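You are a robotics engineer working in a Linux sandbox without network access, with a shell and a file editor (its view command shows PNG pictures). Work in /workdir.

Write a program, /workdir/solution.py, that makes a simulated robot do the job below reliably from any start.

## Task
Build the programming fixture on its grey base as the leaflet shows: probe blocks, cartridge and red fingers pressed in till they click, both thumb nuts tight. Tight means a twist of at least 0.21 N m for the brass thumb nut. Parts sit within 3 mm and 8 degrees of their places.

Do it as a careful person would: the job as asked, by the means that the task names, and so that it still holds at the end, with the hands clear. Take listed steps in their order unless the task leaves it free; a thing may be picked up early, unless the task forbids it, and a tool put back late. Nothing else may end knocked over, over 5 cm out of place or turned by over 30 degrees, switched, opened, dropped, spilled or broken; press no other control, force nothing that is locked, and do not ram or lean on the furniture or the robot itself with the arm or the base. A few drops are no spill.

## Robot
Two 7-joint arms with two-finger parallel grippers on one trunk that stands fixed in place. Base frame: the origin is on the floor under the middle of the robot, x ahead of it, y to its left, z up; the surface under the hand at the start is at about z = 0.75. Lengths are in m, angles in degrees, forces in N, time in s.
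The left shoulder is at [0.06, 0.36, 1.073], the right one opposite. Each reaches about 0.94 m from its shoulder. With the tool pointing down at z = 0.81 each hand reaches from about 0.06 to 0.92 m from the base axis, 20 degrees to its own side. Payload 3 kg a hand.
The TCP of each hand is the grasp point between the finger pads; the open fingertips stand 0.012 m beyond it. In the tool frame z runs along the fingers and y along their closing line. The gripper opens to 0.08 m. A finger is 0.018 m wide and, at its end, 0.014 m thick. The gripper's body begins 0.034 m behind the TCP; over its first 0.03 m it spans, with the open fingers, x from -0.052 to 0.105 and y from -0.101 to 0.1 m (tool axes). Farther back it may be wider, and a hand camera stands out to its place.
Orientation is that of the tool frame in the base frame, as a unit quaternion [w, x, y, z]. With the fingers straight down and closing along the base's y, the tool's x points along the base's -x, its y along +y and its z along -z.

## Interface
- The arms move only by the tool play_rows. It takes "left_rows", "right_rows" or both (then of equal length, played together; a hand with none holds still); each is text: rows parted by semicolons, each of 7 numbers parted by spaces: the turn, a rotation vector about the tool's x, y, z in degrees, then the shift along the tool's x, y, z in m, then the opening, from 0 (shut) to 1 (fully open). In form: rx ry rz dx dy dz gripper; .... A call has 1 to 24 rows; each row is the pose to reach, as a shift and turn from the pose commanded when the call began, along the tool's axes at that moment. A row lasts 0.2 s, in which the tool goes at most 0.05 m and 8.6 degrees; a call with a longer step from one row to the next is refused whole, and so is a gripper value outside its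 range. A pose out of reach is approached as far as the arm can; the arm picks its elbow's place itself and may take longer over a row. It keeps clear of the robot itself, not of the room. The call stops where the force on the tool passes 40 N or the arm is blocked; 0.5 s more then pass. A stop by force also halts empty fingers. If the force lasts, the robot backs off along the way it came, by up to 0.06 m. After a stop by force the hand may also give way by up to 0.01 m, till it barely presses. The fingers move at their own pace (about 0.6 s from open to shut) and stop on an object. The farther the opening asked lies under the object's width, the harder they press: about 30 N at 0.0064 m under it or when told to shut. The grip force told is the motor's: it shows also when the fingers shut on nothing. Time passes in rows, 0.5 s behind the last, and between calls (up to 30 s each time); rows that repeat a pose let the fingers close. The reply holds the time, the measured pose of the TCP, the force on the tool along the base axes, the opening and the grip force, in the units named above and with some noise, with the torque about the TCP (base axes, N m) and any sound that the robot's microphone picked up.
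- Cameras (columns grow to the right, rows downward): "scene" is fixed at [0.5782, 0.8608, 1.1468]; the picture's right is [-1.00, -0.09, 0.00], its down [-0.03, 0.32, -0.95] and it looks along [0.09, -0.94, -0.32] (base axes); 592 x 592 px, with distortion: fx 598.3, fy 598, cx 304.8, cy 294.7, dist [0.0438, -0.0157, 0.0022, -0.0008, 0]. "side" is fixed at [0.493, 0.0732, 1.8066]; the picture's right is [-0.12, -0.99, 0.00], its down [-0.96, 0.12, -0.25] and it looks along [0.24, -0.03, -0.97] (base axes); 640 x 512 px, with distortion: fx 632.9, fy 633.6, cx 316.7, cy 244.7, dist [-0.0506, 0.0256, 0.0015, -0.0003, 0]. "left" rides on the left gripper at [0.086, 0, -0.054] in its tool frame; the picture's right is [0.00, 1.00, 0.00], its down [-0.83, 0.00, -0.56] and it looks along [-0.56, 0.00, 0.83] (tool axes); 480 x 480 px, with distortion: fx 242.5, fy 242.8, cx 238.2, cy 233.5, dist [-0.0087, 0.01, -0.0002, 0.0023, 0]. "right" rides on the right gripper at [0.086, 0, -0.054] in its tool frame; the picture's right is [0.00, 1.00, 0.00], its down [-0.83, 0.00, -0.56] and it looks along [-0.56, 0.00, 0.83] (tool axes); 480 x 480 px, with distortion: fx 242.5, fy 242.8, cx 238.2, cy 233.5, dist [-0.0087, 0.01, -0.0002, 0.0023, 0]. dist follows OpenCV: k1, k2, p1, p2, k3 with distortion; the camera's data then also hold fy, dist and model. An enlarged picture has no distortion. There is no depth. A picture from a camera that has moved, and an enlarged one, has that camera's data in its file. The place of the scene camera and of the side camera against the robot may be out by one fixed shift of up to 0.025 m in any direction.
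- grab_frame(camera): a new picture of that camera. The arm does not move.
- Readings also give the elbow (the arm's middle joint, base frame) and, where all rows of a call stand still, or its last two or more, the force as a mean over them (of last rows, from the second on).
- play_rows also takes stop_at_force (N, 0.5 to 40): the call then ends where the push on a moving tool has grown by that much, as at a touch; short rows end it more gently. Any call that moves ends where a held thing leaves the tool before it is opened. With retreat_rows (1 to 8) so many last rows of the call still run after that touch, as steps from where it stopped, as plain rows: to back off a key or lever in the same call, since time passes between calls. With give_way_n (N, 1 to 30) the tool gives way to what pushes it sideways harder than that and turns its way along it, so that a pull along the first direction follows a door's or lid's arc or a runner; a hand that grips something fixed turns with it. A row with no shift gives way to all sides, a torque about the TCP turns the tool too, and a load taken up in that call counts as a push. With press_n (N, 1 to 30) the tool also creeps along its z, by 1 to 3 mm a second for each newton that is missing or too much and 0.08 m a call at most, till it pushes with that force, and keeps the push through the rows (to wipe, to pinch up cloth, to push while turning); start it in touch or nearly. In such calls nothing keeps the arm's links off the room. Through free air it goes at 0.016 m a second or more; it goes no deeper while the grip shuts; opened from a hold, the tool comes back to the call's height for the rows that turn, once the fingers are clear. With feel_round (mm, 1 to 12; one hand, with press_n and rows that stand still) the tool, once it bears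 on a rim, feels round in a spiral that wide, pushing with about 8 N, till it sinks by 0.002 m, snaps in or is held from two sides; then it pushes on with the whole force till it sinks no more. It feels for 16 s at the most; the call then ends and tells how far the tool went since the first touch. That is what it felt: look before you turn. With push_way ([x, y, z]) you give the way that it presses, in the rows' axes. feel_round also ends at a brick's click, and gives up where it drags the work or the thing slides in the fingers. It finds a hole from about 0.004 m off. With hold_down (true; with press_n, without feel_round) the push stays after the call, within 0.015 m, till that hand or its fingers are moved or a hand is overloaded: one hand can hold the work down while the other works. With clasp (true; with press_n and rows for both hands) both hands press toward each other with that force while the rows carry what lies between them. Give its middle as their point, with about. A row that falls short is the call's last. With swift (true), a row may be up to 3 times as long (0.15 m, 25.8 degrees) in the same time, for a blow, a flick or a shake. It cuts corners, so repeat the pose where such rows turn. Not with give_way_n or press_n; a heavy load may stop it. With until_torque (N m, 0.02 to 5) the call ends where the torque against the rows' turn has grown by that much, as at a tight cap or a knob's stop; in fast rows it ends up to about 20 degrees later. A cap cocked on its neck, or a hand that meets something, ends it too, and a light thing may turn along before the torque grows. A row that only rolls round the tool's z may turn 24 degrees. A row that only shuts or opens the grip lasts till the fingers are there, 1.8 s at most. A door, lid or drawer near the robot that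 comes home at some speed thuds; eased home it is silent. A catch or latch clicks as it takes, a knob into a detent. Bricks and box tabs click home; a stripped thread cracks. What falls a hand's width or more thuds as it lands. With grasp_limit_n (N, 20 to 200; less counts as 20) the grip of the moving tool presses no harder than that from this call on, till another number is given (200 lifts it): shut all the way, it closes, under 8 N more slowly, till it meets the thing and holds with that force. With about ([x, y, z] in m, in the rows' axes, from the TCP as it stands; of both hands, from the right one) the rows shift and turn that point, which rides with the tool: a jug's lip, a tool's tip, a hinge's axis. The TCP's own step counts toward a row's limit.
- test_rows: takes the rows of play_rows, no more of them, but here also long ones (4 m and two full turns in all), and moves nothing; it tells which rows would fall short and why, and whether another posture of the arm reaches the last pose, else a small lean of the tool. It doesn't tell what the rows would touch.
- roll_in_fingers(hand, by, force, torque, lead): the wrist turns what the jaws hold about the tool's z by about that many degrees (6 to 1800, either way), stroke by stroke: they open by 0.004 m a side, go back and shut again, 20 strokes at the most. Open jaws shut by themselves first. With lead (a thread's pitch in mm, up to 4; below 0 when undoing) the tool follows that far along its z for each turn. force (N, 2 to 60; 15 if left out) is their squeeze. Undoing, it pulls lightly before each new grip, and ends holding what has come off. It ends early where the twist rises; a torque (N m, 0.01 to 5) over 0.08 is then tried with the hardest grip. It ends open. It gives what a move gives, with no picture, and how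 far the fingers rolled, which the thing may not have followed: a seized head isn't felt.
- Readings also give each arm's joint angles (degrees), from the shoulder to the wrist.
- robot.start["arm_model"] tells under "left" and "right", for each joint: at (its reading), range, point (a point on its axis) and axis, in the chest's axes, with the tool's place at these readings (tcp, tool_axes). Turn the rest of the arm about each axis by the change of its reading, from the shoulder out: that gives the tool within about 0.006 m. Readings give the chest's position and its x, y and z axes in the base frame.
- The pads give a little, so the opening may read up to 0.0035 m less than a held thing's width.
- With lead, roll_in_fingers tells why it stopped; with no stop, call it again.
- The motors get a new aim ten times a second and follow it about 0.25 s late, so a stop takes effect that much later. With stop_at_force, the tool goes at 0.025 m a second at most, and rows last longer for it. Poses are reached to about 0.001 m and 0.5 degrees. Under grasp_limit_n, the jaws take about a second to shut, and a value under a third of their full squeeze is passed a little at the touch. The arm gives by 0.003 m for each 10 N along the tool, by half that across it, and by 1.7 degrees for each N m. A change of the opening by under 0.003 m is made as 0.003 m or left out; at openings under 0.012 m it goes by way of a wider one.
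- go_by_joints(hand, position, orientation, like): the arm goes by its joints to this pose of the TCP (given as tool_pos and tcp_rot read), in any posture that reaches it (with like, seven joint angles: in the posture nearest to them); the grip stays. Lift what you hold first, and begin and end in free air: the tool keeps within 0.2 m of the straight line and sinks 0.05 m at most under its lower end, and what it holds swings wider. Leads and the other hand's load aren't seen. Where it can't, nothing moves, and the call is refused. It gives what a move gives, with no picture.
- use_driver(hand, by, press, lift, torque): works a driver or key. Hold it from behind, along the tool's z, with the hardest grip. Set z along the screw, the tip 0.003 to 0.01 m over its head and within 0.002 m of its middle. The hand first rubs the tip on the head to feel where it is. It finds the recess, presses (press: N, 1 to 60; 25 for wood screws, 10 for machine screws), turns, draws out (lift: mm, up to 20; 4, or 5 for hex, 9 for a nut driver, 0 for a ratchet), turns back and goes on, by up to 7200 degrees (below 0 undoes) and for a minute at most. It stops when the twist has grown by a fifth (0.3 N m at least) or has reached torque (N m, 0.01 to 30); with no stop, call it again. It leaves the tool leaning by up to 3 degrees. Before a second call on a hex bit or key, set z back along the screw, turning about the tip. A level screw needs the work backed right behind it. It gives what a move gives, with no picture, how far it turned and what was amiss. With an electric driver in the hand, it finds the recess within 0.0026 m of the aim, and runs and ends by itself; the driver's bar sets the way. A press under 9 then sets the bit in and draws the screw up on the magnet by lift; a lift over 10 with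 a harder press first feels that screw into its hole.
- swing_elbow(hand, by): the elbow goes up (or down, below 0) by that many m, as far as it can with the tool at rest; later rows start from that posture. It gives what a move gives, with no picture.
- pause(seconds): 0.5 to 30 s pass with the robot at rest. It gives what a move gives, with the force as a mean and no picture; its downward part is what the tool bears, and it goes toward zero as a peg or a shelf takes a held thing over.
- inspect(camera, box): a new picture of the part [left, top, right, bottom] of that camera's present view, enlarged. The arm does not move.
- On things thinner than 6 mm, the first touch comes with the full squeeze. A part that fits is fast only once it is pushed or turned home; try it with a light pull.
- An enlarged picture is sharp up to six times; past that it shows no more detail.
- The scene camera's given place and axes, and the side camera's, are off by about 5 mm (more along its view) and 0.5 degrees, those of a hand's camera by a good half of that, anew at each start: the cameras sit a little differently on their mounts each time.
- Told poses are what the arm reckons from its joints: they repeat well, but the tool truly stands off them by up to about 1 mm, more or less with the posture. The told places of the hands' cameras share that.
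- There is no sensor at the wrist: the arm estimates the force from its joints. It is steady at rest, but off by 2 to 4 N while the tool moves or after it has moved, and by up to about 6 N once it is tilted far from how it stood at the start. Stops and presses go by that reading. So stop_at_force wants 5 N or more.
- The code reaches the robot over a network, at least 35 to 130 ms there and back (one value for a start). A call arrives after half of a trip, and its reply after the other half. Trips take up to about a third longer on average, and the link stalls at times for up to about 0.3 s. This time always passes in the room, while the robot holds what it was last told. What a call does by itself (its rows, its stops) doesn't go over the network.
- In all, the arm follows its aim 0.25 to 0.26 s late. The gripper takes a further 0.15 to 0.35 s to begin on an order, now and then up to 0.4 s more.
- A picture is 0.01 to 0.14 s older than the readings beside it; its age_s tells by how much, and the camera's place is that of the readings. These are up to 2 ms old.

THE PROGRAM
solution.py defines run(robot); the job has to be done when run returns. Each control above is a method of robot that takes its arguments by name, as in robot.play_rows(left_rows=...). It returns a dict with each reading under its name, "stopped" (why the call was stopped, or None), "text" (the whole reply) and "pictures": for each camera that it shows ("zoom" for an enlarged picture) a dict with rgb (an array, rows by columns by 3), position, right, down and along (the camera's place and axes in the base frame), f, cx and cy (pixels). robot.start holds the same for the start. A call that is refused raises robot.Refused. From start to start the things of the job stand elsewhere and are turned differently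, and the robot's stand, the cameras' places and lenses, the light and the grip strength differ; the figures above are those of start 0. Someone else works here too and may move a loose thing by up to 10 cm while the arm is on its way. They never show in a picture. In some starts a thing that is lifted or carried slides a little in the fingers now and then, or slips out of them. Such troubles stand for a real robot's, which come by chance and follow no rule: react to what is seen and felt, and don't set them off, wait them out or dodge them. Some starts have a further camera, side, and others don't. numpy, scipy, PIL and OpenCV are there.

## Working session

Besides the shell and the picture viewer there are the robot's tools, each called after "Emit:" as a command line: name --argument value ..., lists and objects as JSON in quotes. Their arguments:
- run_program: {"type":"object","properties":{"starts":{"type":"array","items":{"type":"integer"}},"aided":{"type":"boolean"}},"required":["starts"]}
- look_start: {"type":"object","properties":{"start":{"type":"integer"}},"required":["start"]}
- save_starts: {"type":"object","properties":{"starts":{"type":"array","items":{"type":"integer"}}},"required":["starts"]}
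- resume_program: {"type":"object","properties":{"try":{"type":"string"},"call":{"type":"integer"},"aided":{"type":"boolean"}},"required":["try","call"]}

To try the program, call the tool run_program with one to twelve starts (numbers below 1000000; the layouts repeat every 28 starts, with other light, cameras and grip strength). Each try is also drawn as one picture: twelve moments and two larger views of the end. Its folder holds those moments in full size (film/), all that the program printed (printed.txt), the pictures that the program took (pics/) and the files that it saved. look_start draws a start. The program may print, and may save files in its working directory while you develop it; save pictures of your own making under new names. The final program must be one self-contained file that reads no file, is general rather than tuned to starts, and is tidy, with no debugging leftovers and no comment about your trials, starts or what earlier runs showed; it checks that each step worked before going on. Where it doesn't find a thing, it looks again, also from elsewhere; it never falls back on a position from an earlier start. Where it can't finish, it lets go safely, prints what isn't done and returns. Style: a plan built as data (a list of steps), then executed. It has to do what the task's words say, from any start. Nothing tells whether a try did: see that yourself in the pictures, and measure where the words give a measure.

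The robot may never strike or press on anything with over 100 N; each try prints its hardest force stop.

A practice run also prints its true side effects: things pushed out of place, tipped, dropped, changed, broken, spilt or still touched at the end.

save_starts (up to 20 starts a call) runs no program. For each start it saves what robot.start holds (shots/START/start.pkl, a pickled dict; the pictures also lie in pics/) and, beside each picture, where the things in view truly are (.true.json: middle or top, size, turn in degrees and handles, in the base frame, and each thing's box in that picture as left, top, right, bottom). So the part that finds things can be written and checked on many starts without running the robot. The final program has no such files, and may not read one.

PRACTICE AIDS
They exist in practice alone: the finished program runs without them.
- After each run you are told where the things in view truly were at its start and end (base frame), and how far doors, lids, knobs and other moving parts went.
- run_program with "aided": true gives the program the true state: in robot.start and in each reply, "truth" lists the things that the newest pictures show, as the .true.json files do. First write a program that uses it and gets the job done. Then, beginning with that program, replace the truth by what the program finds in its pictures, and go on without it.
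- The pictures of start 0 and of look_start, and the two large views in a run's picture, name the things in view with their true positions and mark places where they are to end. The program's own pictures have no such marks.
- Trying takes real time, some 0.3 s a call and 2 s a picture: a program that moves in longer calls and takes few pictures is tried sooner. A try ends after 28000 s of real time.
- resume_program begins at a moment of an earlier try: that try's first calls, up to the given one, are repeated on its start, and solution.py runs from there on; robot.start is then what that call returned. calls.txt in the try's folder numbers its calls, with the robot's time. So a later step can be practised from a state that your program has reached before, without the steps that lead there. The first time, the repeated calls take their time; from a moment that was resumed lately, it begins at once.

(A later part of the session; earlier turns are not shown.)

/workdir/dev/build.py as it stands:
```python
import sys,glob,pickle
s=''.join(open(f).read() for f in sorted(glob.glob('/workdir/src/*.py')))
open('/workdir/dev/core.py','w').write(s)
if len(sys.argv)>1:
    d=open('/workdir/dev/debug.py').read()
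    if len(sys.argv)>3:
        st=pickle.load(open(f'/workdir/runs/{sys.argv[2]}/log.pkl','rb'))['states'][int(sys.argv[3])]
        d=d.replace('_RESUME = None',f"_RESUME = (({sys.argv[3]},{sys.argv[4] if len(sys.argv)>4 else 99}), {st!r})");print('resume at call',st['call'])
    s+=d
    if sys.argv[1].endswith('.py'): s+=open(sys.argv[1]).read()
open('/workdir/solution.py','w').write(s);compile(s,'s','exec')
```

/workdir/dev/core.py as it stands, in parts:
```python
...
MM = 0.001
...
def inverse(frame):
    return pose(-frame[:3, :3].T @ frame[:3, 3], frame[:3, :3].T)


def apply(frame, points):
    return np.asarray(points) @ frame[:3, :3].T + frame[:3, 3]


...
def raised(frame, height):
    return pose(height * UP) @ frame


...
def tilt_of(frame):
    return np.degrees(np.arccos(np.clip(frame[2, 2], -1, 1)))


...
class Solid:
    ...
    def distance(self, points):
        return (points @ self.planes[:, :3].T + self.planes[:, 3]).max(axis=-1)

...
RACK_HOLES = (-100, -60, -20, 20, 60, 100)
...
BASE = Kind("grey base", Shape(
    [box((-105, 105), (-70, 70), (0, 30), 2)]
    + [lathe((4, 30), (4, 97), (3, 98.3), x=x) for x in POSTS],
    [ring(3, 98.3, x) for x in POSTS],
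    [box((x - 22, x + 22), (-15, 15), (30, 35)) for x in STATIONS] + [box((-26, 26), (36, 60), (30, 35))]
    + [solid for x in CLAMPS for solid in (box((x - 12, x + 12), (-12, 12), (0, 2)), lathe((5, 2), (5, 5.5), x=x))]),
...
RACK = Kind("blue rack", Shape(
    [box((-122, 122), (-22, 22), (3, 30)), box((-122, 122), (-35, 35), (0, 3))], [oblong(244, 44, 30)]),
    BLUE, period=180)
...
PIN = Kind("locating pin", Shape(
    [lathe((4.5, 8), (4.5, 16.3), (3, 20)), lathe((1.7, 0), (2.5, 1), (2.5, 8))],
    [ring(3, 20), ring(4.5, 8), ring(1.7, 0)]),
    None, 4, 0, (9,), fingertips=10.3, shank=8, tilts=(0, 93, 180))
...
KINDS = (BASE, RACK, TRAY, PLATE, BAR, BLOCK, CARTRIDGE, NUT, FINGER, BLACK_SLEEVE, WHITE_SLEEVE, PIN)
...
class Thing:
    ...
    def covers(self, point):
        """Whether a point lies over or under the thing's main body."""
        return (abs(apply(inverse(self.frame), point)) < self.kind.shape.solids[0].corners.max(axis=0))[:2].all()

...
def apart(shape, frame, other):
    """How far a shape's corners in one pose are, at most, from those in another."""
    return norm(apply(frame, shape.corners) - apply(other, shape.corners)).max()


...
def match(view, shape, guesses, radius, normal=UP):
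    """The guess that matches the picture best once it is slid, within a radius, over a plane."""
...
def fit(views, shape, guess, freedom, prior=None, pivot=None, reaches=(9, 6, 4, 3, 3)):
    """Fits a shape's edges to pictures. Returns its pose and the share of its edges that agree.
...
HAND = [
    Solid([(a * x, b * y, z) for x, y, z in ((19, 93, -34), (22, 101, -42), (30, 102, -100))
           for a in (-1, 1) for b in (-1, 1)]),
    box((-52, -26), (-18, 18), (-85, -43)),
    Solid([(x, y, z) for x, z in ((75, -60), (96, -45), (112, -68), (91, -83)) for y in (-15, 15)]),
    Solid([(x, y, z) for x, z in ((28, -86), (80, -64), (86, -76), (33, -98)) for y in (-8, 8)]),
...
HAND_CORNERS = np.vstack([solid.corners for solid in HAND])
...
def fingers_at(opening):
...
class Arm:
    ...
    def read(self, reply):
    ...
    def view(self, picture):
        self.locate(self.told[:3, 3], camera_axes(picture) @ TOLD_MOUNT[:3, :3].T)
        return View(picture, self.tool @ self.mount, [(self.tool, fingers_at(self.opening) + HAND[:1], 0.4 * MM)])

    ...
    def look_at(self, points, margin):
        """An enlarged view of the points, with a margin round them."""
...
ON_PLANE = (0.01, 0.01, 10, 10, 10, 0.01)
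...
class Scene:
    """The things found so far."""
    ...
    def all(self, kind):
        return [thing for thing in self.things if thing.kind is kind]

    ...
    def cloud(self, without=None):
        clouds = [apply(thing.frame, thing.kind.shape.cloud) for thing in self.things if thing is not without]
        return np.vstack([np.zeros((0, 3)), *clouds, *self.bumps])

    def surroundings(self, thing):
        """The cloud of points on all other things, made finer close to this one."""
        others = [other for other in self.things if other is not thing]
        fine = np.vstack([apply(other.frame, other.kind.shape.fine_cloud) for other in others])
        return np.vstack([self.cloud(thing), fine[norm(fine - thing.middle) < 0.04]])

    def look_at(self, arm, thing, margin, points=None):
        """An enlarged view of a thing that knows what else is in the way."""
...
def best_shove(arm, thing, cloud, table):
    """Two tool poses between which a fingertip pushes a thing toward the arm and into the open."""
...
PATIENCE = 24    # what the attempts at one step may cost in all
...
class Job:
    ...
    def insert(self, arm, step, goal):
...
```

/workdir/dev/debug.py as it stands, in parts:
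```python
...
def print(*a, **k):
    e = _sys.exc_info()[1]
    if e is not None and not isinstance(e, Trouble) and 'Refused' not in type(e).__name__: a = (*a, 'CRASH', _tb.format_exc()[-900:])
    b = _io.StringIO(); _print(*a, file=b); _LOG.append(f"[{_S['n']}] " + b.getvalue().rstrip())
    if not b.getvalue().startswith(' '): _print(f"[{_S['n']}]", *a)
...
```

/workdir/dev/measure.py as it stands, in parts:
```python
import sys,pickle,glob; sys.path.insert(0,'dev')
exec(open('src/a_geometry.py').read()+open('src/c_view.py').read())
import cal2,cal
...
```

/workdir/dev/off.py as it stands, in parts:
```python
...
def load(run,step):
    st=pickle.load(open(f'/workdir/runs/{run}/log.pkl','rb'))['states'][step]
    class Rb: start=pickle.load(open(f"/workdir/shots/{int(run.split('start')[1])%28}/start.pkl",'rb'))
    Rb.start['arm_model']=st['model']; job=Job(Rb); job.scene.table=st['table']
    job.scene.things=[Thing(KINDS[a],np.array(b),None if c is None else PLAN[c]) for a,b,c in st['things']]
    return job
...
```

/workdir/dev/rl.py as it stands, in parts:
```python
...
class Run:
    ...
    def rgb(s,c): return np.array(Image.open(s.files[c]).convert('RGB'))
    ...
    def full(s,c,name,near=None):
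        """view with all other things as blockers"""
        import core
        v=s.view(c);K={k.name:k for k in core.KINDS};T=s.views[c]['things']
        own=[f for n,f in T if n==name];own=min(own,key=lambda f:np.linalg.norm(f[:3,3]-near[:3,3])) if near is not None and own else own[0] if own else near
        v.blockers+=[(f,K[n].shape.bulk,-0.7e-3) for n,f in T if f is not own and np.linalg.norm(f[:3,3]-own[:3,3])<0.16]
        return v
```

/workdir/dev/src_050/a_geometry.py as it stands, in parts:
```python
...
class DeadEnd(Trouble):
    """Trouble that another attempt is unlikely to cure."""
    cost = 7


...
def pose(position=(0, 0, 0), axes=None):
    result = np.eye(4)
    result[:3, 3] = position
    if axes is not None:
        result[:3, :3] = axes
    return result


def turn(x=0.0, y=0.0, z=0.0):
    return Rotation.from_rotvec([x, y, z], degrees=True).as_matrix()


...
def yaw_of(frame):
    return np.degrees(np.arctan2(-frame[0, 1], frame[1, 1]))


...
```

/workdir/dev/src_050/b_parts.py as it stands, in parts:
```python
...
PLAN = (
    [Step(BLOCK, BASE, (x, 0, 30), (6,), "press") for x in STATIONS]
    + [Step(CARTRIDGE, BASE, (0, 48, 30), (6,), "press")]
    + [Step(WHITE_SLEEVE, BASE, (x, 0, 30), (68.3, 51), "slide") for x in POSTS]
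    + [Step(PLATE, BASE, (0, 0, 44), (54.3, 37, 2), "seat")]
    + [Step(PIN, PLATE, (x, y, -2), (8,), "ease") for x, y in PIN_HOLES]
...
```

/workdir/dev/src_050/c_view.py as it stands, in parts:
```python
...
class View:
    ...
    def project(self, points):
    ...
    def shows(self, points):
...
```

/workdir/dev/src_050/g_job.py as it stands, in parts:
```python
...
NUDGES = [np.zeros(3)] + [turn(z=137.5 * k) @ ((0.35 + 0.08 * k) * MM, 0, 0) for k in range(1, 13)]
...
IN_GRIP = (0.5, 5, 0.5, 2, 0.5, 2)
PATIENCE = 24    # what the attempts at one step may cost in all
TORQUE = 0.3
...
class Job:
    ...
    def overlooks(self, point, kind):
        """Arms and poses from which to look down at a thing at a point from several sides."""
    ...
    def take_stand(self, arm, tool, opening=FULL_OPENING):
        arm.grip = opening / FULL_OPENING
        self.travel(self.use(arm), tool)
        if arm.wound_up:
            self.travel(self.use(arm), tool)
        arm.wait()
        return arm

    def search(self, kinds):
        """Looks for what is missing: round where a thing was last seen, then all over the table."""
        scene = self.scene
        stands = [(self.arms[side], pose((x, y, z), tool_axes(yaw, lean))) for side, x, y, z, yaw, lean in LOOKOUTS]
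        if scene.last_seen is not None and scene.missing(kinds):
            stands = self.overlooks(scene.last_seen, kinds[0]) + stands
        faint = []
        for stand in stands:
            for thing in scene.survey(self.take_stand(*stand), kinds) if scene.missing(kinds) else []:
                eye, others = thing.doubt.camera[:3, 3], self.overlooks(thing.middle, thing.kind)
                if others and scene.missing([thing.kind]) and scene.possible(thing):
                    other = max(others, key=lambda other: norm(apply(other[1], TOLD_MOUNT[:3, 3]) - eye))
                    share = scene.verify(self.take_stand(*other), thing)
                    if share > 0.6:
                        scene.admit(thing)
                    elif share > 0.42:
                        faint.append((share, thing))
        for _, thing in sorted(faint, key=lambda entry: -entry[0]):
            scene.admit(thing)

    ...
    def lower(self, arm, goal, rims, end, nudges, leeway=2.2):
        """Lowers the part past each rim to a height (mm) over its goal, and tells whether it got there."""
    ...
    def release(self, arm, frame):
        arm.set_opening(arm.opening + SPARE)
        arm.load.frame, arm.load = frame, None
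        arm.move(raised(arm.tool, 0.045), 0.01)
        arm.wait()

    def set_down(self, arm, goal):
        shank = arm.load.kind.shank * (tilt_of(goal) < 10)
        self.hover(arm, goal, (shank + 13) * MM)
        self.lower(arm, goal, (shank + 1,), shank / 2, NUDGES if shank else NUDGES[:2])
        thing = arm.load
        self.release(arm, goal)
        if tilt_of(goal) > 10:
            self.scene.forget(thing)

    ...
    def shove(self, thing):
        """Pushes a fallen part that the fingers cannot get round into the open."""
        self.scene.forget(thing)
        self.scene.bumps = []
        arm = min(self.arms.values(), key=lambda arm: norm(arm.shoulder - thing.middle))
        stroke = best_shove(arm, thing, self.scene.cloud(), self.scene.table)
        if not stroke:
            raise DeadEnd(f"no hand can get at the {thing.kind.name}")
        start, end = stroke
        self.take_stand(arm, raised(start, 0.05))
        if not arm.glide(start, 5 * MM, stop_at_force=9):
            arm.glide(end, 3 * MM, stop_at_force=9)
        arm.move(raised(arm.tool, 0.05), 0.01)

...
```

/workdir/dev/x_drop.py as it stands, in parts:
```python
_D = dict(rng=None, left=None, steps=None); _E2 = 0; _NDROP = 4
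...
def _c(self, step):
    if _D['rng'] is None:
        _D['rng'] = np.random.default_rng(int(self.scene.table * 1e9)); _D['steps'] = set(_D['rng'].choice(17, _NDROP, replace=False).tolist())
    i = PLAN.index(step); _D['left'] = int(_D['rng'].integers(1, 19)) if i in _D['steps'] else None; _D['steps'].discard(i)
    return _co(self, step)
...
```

View /workdir/dev/m1.png

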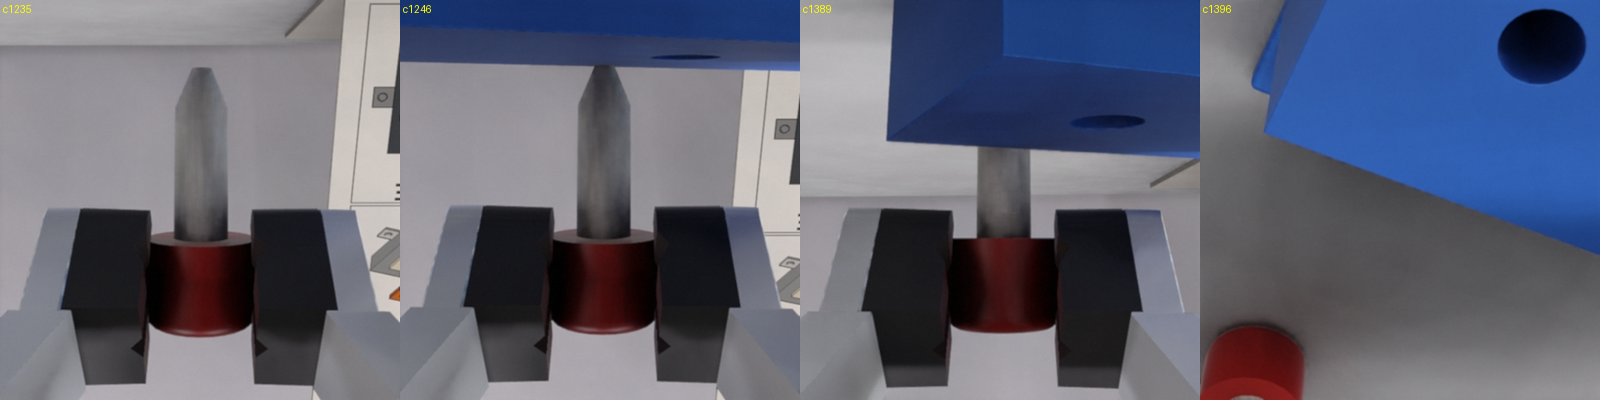

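```bash
cd /workdir
python3 dev/build.py >/dev/null; cat > dev/t_rack.py <<'EOF'
import sys,os; sys.path.insert(0,'/workdir/dev')
from rl import *
import core; from core import *
np.set_printoptions(precision=1,suppress=True,linewidth=170)
E=[]
for r in sorted(glob.glob('/workdir/runs/0[45][05]_*/log.pkl')):
    L=pickle.load(open(r,'rb')); st=L['states'].get(16)
    if not st or not st.get('holes'): continue
    rack=[np.array(b) for a,b,c in st['things'] if KINDS[a] is RACK][0]
    loc=np.array([apply(inverse(rack),np.array(b)[:3,3])*1e3 for a,b in st['holes']])
    E.append([(x-min(RACK_HOLES,key=lambda h:abs(h-x)),y,z-(22 if KINDS[a] is PIN else 5),x,a) for (x,y,z),(a,b) in zip(loc,st['holes'])])
E=np.vstack(E); E=E[abs(E[:,1])<8]; print(len(E),E[:,:3].mean(0),E[:,:3].std(0),abs(E[:,:3]).max(0)); print({int(a):sorted(set(np.round(E[E[:,4]==a,3],-1))) for a in set(E[:,4])})
K={k.name:k for k in KINDS}
R=Run('050_start99'); c=max(k for k in R.views if k<=833); S=Scene(); S.things=[Thing(K[n],T) for n,T in R.views[c]['things']]; S.table=S.all(BASE)[0].frame[2,3]
f=max([f for f in R.fits if f['call']==c],key=lambda f:f['q']); t=Thing(PIN,f['T']); print(t.middle*1e3,tilt_of(t.frame),t.frame[:3,2])
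A=Arm.__new__(Arm); A.outward=-1; A.shoulder=np.array(R.log['states'][0]['model']['right']['point'][1])+(0,0,1.073); print(A.shoulder)
A.shoulder=np.array([0.06,-0.36,1.073])
s=best_shove(A,t,S.cloud(),S.table); print([x[:3,3]*1e3 for x in s]); np.set_printoptions(precision=2); print(s[0][:3,:3])
for h in (0,18):
    T=raised(s[0],h*MM)
    for th in S.things:
        loc=apply(inverse(T)@th.frame,th.kind.shape.fine_cloud)
        for i,so in enumerate(fingers_at(0.08)+HAND):
            d=so.distance(loc)
            if d.min()<0.008: print(h,th.kind.name,i,round(d.min()*1e3,1),apply(T,loc[d.argmin()])*1e3,loc[d.argmin()]*1e3)
    print('hand low',apply(T,HAND_CORNERS)[apply(T,HAND_CORNERS)[:,2].argmin()],'far',apply(T,HAND_CORNERS)[apply(T,HAND_CORNERS)[:,0].argmax()])
EOF
python3 dev/t_rack.py; sed -n 1,190p src/c_view.py | grep -n -A32 "^def match"
```

```text
60 [-0.   0.1 -0. ] [0.5 0.8 0.2] [1.  4.7 0.5]
{8: [np.float64(60.0), np.float64(100.0)], 11: [np.float64(-100.0), np.float64(-60.0), np.float64(-20.0), np.float64(20.0)]}
[793.8 -82.1 754. ] 88.9622792098575 [-0.4 -0.9  0. ]
[ 0.1 -0.4  1.1]
[array([842.7, -56.7, 794.1]), array([790.8, -86.7, 794.1])]
[[-0.69  0.69  0.21]
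 [ 0.65  0.46  0.61]
 [ 0.32  0.56 -0.77]]
0 grey base 0 -1.5 [810.33 -65.22 764.76] [  7.4  -42.68  10.46]
0 grey base 1 6.8 [804.42 -65.22 776.01] [ 15.11 -40.51   0.59]
0 grey base 6 7.1 [766.56 -42.85 847.53] [ 78.74 -16.52 -48.66]
hand low [ 0.78 -0.13  0.76] far [ 0.92 -0.05  0.88]
18 grey base 0 0.6 [806.39 -64.52 779.46] [  9.53 -46.92  12.57]
hand low [ 0.78 -0.13  0.78] far [ 0.92 -0.05  0.89]
130:def match(view, shape, guesses, radius, normal=UP):
131-    """The guess that matches the picture best once it is slid, within a radius, over a plane."""
132-    reach = int(np.clip(radius * view.scale(apply(guesses[0], shape.middle)) / 2, 2, 110))
133-    grain = np.pad(view.grain(0.8), ((reach, reach), (reach, reach), (0, 0)))
134-    best, best_score = guesses[0], -1.0
135-    for guess in guesses:
136-        points, normals = view.edges(shape, guess)
137-        if len(points) < 12:
138-            continue
139-        every = len(points) // 150 + 1
140-        cells = np.round(view.project(apply(guess, points[::every])) / 2).astype(int)
141-        scores = np.zeros((2 * reach + 1, 2 * reach + 1), np.float32)
142-        for (u, v), (a, b) in zip(cells, normals[::every].astype(np.float32)):
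143-            window = grain[v:v + 2 * reach + 1, u:u + 2 * reach + 1]
144-            scores += window[..., 0] * (a * a - b * b) + window[..., 1] * (2 * a * b)
145-        if scores.max() / len(cells) > best_score:
146-            best_score = scores.max() / len(cells)
147-            shift = 2 * (np.array(np.unravel_index(scores.argmax(), scores.shape))[::-1] - reach)
148-            anchor = apply(guess, points.mean(axis=0))
149-            best = pose(view.on_plane(view.project(anchor) + shift, anchor, normal)[0] - anchor) @ guess
150-    return best
151-
152-
153-def fit(views, shape, guess, freedom, prior=None, pivot=None, reaches=(9, 6, 4, 3, 3)):
154-    """Fits a shape's edges to pictures. Returns its pose and the share of its edges that agree.
155-
156-    The freedom tells how far (three turns in degrees, three shifts in mm) the pose may be from
157-    the prior one, about and along the axes of the pivot.
158-    """
159-    prior = guess if prior is None else prior
160-    pivot = pose(apply(prior, shape.middle)) if pivot is None else pivot
161-    rest = inverse(pivot) @ prior
162-
```

```bash
cd /workdir && sed -n 1,128p src/c_view.py; sed -n 162,190p src/c_view.py; cat > dev/t_holes.py <<'EOF'
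import sys,os; sys.path.insert(0,'/workdir/dev')
from rl import *
import core; from core import *
np.set_printoptions(precision=2,suppress=True,linewidth=170)
for run,lo in (('050_start98',1096),('050_start103',1074),('050_start95',1133)):
    R=Run(run); n=0
    for c in sorted(R.views):
        if c<lo or 'zoom' in R.files[c]: continue
        v=R.view(c); rack=[T for nm,T in R.views[c]['things'] if nm==RACK.name][0]; out=[]
        for x in RACK_HOLES:
            p=apply(rack,MM*np.array((x,0,30)))
            if not v.shows(p[None])[0]: continue
            g=np.stack(np.meshgrid(np.arange(-8,8,.1),np.arange(-8,8,.1)),-1).reshape(-1,2)
            px=v.project(apply(rack,MM*np.c_[g+(x,0),np.full(len(g),30)]))
            b=ndimage.map_coordinates(v.rgb[...,2],px.T[::-1],order=1); m=b<(np.median(b)+b.min())/2+5
            out.append((x,round(float(np.sqrt(m.sum()*.01/np.pi)),2),g[m].mean(0).round(1).tolist()))
        print(run,c,out); n+=1
        if n>1: break
EOF
python3 dev/t_holes.py
```

```text
# ---------------------------------------------------------------- pictures

class View:
    """A hand camera's picture, with the camera's pose and the bodies that may hide things in it."""

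    def __init__(self, picture, camera, blockers=()):
        self.rgb = np.asarray(picture["rgb"], np.float32)
        self.camera, self.blockers = camera, list(blockers)
        self.focal = np.array([picture["f"], picture.get("fy", picture["f"])])
        self.centre = np.array([picture["cx"], picture["cy"]])
        self.distortion = np.array(picture.get("dist", np.zeros(5)), float)
        self.size = np.array(self.rgb.shape[1::-1])
        self.tones = cv2.GaussianBlur(np.sqrt(self.rgb + 12) * 16, (0, 0), 1.0)

    def project(self, points):
        local = apply(inverse(self.camera), points)
        x, y = np.moveaxis(local[..., :2] / local[..., 2:].clip(min=0.005), -1, 0).clip(-3, 3)
        k1, k2, p1, p2, k3 = self.distortion
        r2 = x * x + y * y
        gain = 1 + r2 * (k1 + r2 * (k2 + r2 * k3))
        return self.centre + self.focal * np.stack([x * gain + 2 * p1 * x * y + p2 * (r2 + 2 * x * x),
                                                    y * gain + 2 * p2 * x * y + p1 * (r2 + 2 * y * y)], -1)

    def rays(self, pixels):
        flat = cv2.undistortPoints(((np.reshape(pixels, (-1, 1, 2)) - self.centre) / self.focal),
                                   np.eye(3), self.distortion)[:, 0]
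        return np.c_[flat, np.ones(len(flat))] @ self.camera[:3, :3].T

    def on_plane(self, pixels, point, normal=UP):
        rays, eye = self.rays(pixels), self.camera[:3, 3]
        return eye + rays * ((point - eye) @ normal / (rays @ normal))[:, None]

    def scale(self, point):
        """Pixels for each metre at a point."""
        return self.focal[0] / max(apply(inverse(self.camera), point)[2], 0.02)

    def shows(self, points):
        pixels = self.project(points)
        shown = ((pixels > 4) & (pixels < self.size - 5)).all(axis=1)
        for frame, solids, grow in self.blockers:
            back = inverse(frame)
            eye, local = apply(back, self.camera[:3, 3]), apply(back, points)
            nearer = local + (eye - local) * (5 * MM / norm(eye - local))[:, None]
            for solid in solids:
                shown &= ~solid.hides(eye, local, grow) & ~solid.hides(eye, nearer, 0.8 * MM)
        return shown

    def outline(self, shape, frame):
        """Points (in the shape's frame) on the edges that it turns to the camera, and their normals in the picture."""
        eye = apply(inverse(frame), self.camera[:3, 3])
        loops = [(outline, None) for outline, facing in zip(shape.outlines, shape.facings)
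                 if (eye - outline[0]) @ facing > 0.1 * norm(eye - outline[0])]
        loops += [(solid.contour(eye), solid) for solid in shape.solids]
        found = []
        for starts, owner in loops:
            ends = np.roll(starts, -1, axis=0)
            lengths = norm(self.project(apply(frame, ends)) - self.project(apply(frame, starts)))
            points, index = subdivide(starts, ends, np.diff(np.round(np.cumsum(np.r_[0, lengths]) / 4)).astype(int))
            normals = (np.cross(starts - eye, ends - eye) @ frame[:3, :3].T @ self.camera[:3, :2])[index]
            normals /= norm(normals)[:, None]
            seen = np.ones(len(points), bool)
            for solid in shape.solids:
                if solid is not owner:
                    seen &= ~solid.hides(eye, points, -0.05 * MM)
            found.append(np.c_[points, normals][seen])
        return np.hsplit(np.vstack(found), [3])

    def edges(self, shape, frame):
        """The part of a shape's outline that shows."""
        points, normals = self.outline(shape, frame)
        shown = self.shows(apply(frame, points))
        return points[shown], normals[shown]

    def exposure(self, shape, frame):
        """How far, from 0 to 1, enough of a shape shows to know it by."""
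        points, _ = self.outline(shape, frame)
        return min(self.shows(apply(frame, points)).sum() / max(0.6 * len(points), 1), 1.0)

    def unblocked(self):
        view = copy.copy(self)
        view.blockers = []
        return view

    def nearest_edges(self, pixels, normals, reach):
        """How far along each normal the picture has an edge; NaN where it has none."""
        offsets = np.arange(-reach - 2, reach + 3)
        line = pixels[:, None] + offsets[None, :, None] * normals[:, None]
        sideways = (normals[:, ::-1] * [1, -1])[:, None]
        profile = sum(sample(self.tones, line + shift * sideways) for shift in (-1.5, 0, 1.5)) / 3
        slope = norm(profile[:, 2:] - profile[:, :-2]) / 2
        before, here, after = slope[:, :-2], slope[:, 1:-1], slope[:, 2:]
        peaks = (here >= before) & (here > after) & (here > 1.6)
        merit = peaks * np.sqrt(here.clip(max=25)) * np.exp(-(offsets[2:-2] / reach) ** 2)
        best = np.arange(len(pixels)), merit.argmax(axis=1)
        bend = (2 * here - before - after)[best].clip(min=1e-6)
        return np.where(peaks.any(axis=1), best[1] - reach + (after - before)[best] / (2 * bend), np.nan)

    def detail(self, shape, frame, line):
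        """How much more than on a plain surface the picture changes along a line on a shape."""
        points, eye = np.linspace(*line, 40) * MM, apply(inverse(frame), self.camera[:3, 3])
        seen = self.shows(apply(frame, points)) & ~shape.solids[0].hides(eye, points, 0)
        tones = sample(self.tones, self.project(apply(frame, points))[None])[0]
        return (norm(np.diff(tones, axis=0)).clip(max=25) - 2.5)[seen[1:] & seen[:-1]].sum()

    def grain(self, blur):
        """The direction of the edges at half size, as the cosine and sine of twice their angle."""
        small = cv2.pyrDown(self.tones)
        gx, gy = cv2.Sobel(small, -1, 1, 0) / 8, cv2.Sobel(small, -1, 0, 1) / 8
        xx, yy, xy = (gx * gx).sum(-1), (gy * gy).sum(-1), (gx * gy).sum(-1)
        return cv2.GaussianBlur(np.dstack([xx - yy, 2 * xy]) / (xx + yy + 25)[..., None], (0, 0), blur)


def sample(image, pixels):
    pixels = np.asarray(pixels, np.float32)
    return cv2.remap(image, pixels[..., 0], pixels[..., 1], cv2.INTER_LINEAR, borderMode=cv2.BORDER_REPLICATE)


def apart(shape, frame, other):
    """How far a shape's corners in one pose are, at most, from those in another."""
    return norm(apply(frame, shape.corners) - apply(other, shape.corners)).max()


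def triangulate(views, points):
    """The place nearest to the lines of sight through the points, drawn a little toward the points."""
    rays = [point - view.camera[:3, 3] for view, point in zip(views, points)]
    pulls = [1.002 * np.eye(3) - np.outer(ray, ray) / (ray @ ray) for ray in rays]
    return np.linalg.solve(sum(pulls), sum(pull @ point for pull, point in zip(pulls, points)))


    def posed(change):
        return pivot @ pose(change[3:] * MM, turn(*change[:3])) @ rest

    start = inverse(pivot) @ guess @ inverse(rest)
    change, share = np.r_[rotvec(start[:3, :3]), start[:3, 3] / MM], 0.0
    stiffness = np.diag(1 / np.square(freedom))
    tolerance = np.clip(0.2 * MM * views[-1].scale(pivot[:3, 3]), 1.5, 2.2)
    for reach in reaches:
        frames = [posed(change + 0.01 * axis) for axis in np.eye(7, 6, -1)]
        slopes, gaps = [np.zeros((0, 6))], [np.zeros(0)]
        for view in views:
            points, normals = view.edges(shape, frames[0])
            if len(points):
                pixels = view.project(np.array([apply(frame, points) for frame in frames]))
                slopes.append(((pixels[1:] - pixels[0]) * normals).sum(axis=2).T / 0.01)
                gaps.append(view.nearest_edges(pixels[0], normals, reach))
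        slopes, gaps = np.vstack(slopes), np.concatenate(gaps)
        seen = np.isfinite(gaps)
        if seen.sum() < 12:
            return posed(change), 0.0
        slopes, gaps, step = slopes[seen], gaps[seen], np.zeros(6)
        for _ in range(6):
            weighted = slopes.T / (1 + ((gaps - slopes @ step) / (reach / 4)) ** 2) ** 2 / 4
            step = np.linalg.solve(weighted @ slopes + stiffness, weighted @ gaps - stiffness @ change)
        change, share = change + step, (abs(gaps - slopes @ step) < tolerance).sum() / len(seen)
    return posed(change), share


050_start98 1100 [(-60, 2.55, [1.1, -0.5]), (-20, 2.54, [1.1, -0.6]), (20, 2.58, [1.0, -0.6]), (60, 6.07, [0.5, 1.6]), (100, 6.08, [1.1, 1.7])]
050_start98 1169 [(-60, 2.56, [1.1, 0.3]), (-20, 2.56, [1.2, 0.5]), (20, 2.62, [1.2, 0.8]), (60, 4.18, [1.3, 0.9]), (100, 5.95, [1.7, 1.9])]
050_start103 1078 [(-100, 2.65, [0.4, -0.8]), (-60, 2.72, [0.3, -0.6]), (-20, 2.72, [0.2, -0.6])]
050_start103 1082 [(-100, 2.68, [0.2, -0.2]), (-60, 2.81, [0.5, 0.1])]
050_start95 1137 [(-100, 2.51, [0.6, 0.0]), (-60, 2.49, [0.5, 0.0]), (-20, 2.51, [0.5, 0.2])]
050_start95 1181 [(-20, 2.68, [0.1, -0.8]), (20, 2.63, [0.0, -0.6])]
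```

```bash
cd /workdir && python3 - <<'EOF'
def sub(path, old, new):
    s = open(path).read()
    assert s.count(old) == 1, (path, old, s.count(old))
    open(path, "w").write(s.replace(old, new))
J="src/g_job.py"
sub(J,'''    def search(self, kinds):
''','''    def follow_rack(self, arm, rack):
        """Notes where the rack, with what stands in it, has got to if it was knocked aside."""
        view = self.scene.look_at(arm, rack, 0.04)
        guesses = [rack.frame @ pose(axes=turn(z=yaw)) for yaw in range(-20, 21)]
        frame, share = fit([view], RACK.shape, match(view, RACK.shape, guesses, 0.06), ON_PLANE)
        shift = frame @ inverse(rack.frame)
        if share > 0.55 and apart(RACK.shape, frame, rack.frame) > 3 * MM:
            for thing in [thing for thing in self.scene.things + self.holes if rack.covers(thing.middle)]:
                thing.frame = shift @ thing.frame

    def search(self, kinds):
''')
sub(J,'''            stands = self.overlooks(scene.last_seen, kinds[0]) + stands
''','''            stands = self.overlooks(scene.last_seen, kinds[0]) + stands
            for rack in scene.all(RACK) if kinds[0].shank else []:
                for stand in self.overlooks(rack.middle, RACK)[:1]:
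                    self.follow_rack(self.take_stand(*stand), rack)
''')
sub(J,'''        self.lower(arm, goal, (shank + 1,), shank / 2, NUDGES if shank else NUDGES[:2])
        thing = arm.load
        self.release(arm, goal)
        if tilt_of(goal) > 10:
''','''        landed = self.lower(arm, goal, (shank + 1,), shank / 2, NUDGES if shank else NUDGES[:2])
        thing = arm.load
        self.release(arm, goal)
        if tilt_of(goal) > 10 or not landed:
''')
sub(J,"best_shove(arm, thing, self.scene.cloud(), self.scene.table)","best_shove(arm, thing, self.scene.surroundings(thing), self.scene.table)")
sub(J,"PATIENCE = 24 ","PATIENCE = 40 ")
sub("src/a_geometry.py","    cost = 7\n","    cost = 11\n")
EOF
python3 dev/build.py; cat > dev/t_follow.py <<'EOF'
import sys,os; sys.path.insert(0,'/workdir/dev')
from rl import *
import core; from core import *
np.set_printoptions(precision=1,suppress=True,linewidth=170)
for run,lo in (('050_start97',1170),('050_start101',500),('050_start99',620),('050_start94',492)):
    R=Run(run); n=0
    for c in sorted(R.views):
        if c<lo or c not in R.files or 'right' not in R.files[c] or R.views[c]['tool'][2,3]<0.95: continue
        v=R.view(c); rack=[T for nm,T in R.views[c]['things'] if nm==RACK.name][0]
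        g=[rack@pose(axes=turn(z=y)) for y in range(-20,21)]
        F,q=fit([v],RACK.shape,match(v,RACK.shape,g,0.06),ON_PLANE)
        t=R.views[c]['truth']; t=t['things'] if isinstance(t,dict) else t
        red=[apply(inverse(F),np.array(x['centre']))[:2]*1e3 for x in t if 'red' in x['name'] and abs(x['centre'][2]-.773)<.002]
        print(run,c,round(q,2),(F-rack)[:2,3]*1e3,round(yaw_of(F)-yaw_of(rack),1),'apart',round(apart(RACK.shape,F,rack)*1e3,1),*red); n+=1
        if n>4: break
EOF
python3 dev/t_follow.py; sed -i 's/s=best_shove(A,t,S.cloud(),S.table)/s=best_shove(A,t,S.surroundings(t),S.table)/' dev/t_rack.py; time python3 dev/t_rack.py | tail -12
```

```text
050_start97 2133 1.0 [-12.6  10.2] -5.7 apart 28.7
050_start97 2142 0.99 [-13.2   9.3] -5.6 apart 28.5
050_start97 2150 0.86 [-12.2   9.2] -5.6 apart 27.6
050_start101 1175 1.0 [15.5  5.2] 0.1 apart 16.5 [59.9  0.9] [100.1   0.1]
050_start101 1243 1.0 [15.2  5.4] 0.1 apart 16.4 [60.1  1.2] [100.3   0.4]
050_start101 1326 0.99 [16.1  4.8] 0.2 apart 17.2 [59.7  0.1] [99.8 -0.7]
050_start101 1672 0.98 [15.9  5.1] -0.0 apart 16.8 [59.9  0.6] [100.    0.9]
050_start101 1735 0.99 [15.8  5.1] -0.0 apart 16.7 [59.8  0.7] [100.   1.]
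050_start99 740 0.97 [-0.3  0.2] 0.1 apart 0.5 [60.   0.4] [99.8  0.5]
050_start99 820 0.98 [-0.9 -0. ] -0.1 apart 1.1 [59.5  1.1] [99.3  1.3]
050_start99 1834 0.97 [-0.2  0.2] 0.1 apart 0.4 [60.   0.4] [99.9  0.4]
050_start99 2471 0.97 [-0.1  0.1] 0.1 apart 0.2 [59.9  0.3] [99.7  0.3]
050_start99 2642 0.97 [-0.3 -0.2] 0.1 apart 0.5 [59.7  0.3] [99.5  0.4]
050_start94 644 0.98 [-0.5 -0.2] 0.1 apart 0.7 [59.6  1. ] [99.6  0.1]
050_start94 806 0.97 [-0.6 -0.5] 0.1 apart 0.9 [59.4  1.1] [99.4  0.2]
60 [-0.   0.1 -0. ] [0.5 0.8 0.2] [1.  4.7 0.5]
{8: [np.float64(60.0), np.float64(100.0)], 11: [np.float64(-100.0), np.float64(-60.0), np.float64(-20.0), np.float64(20.0)]}
[793.8 -82.1 754. ] 88.9622792098575 [-0.4 -0.9  0. ]
[ 0.1 -0.4  1.1]
[array([852.8, -74. , 787.9]), array([794.8, -89.6, 787.9])]
[[-0.41  0.89  0.21]
 [ 0.77  0.21  0.61]
 [ 0.49  0.41 -0.77]]
0 grey base 0 2.3 [816.25 -65.22 766.63] [ 11.35 -39.29  13.92]
hand low [ 0.77 -0.13  0.77] far [ 0.94 -0.09  0.85]
18 grey base 0 4.4 [806.39 -64.52 779.46] [ 13.42 -50.01  16.22]
hand low [ 0.77 -0.13  0.78] far [ 0.94 -0.09  0.87]
real	0m12.091s
user	0m12.566s
sys	0m0.326s
```

```bash
cd /workdir && python3 - <<'EOF'
s=open('dev/x_drop.py').read()
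s=s.replace("set(_D['rng'].choice(17, _NDROP, replace=False).tolist())","{6, 7, 8, 9}")
s+='''
DeadEnd.cost = 21
_un = Job.undone; Job.undone = lambda self: [s for s in _un(self) if PLAN.index(s) <= 9]
'''
s=s.replace("{6, 7, 8, 9}","{int(_D['rng'].integers(6, 9)), 9}")
open('dev/x_drop3.py','w').write(s)
EOF
python3 dev/build.py dev/x_drop3.py
```

```text
(no output)
```

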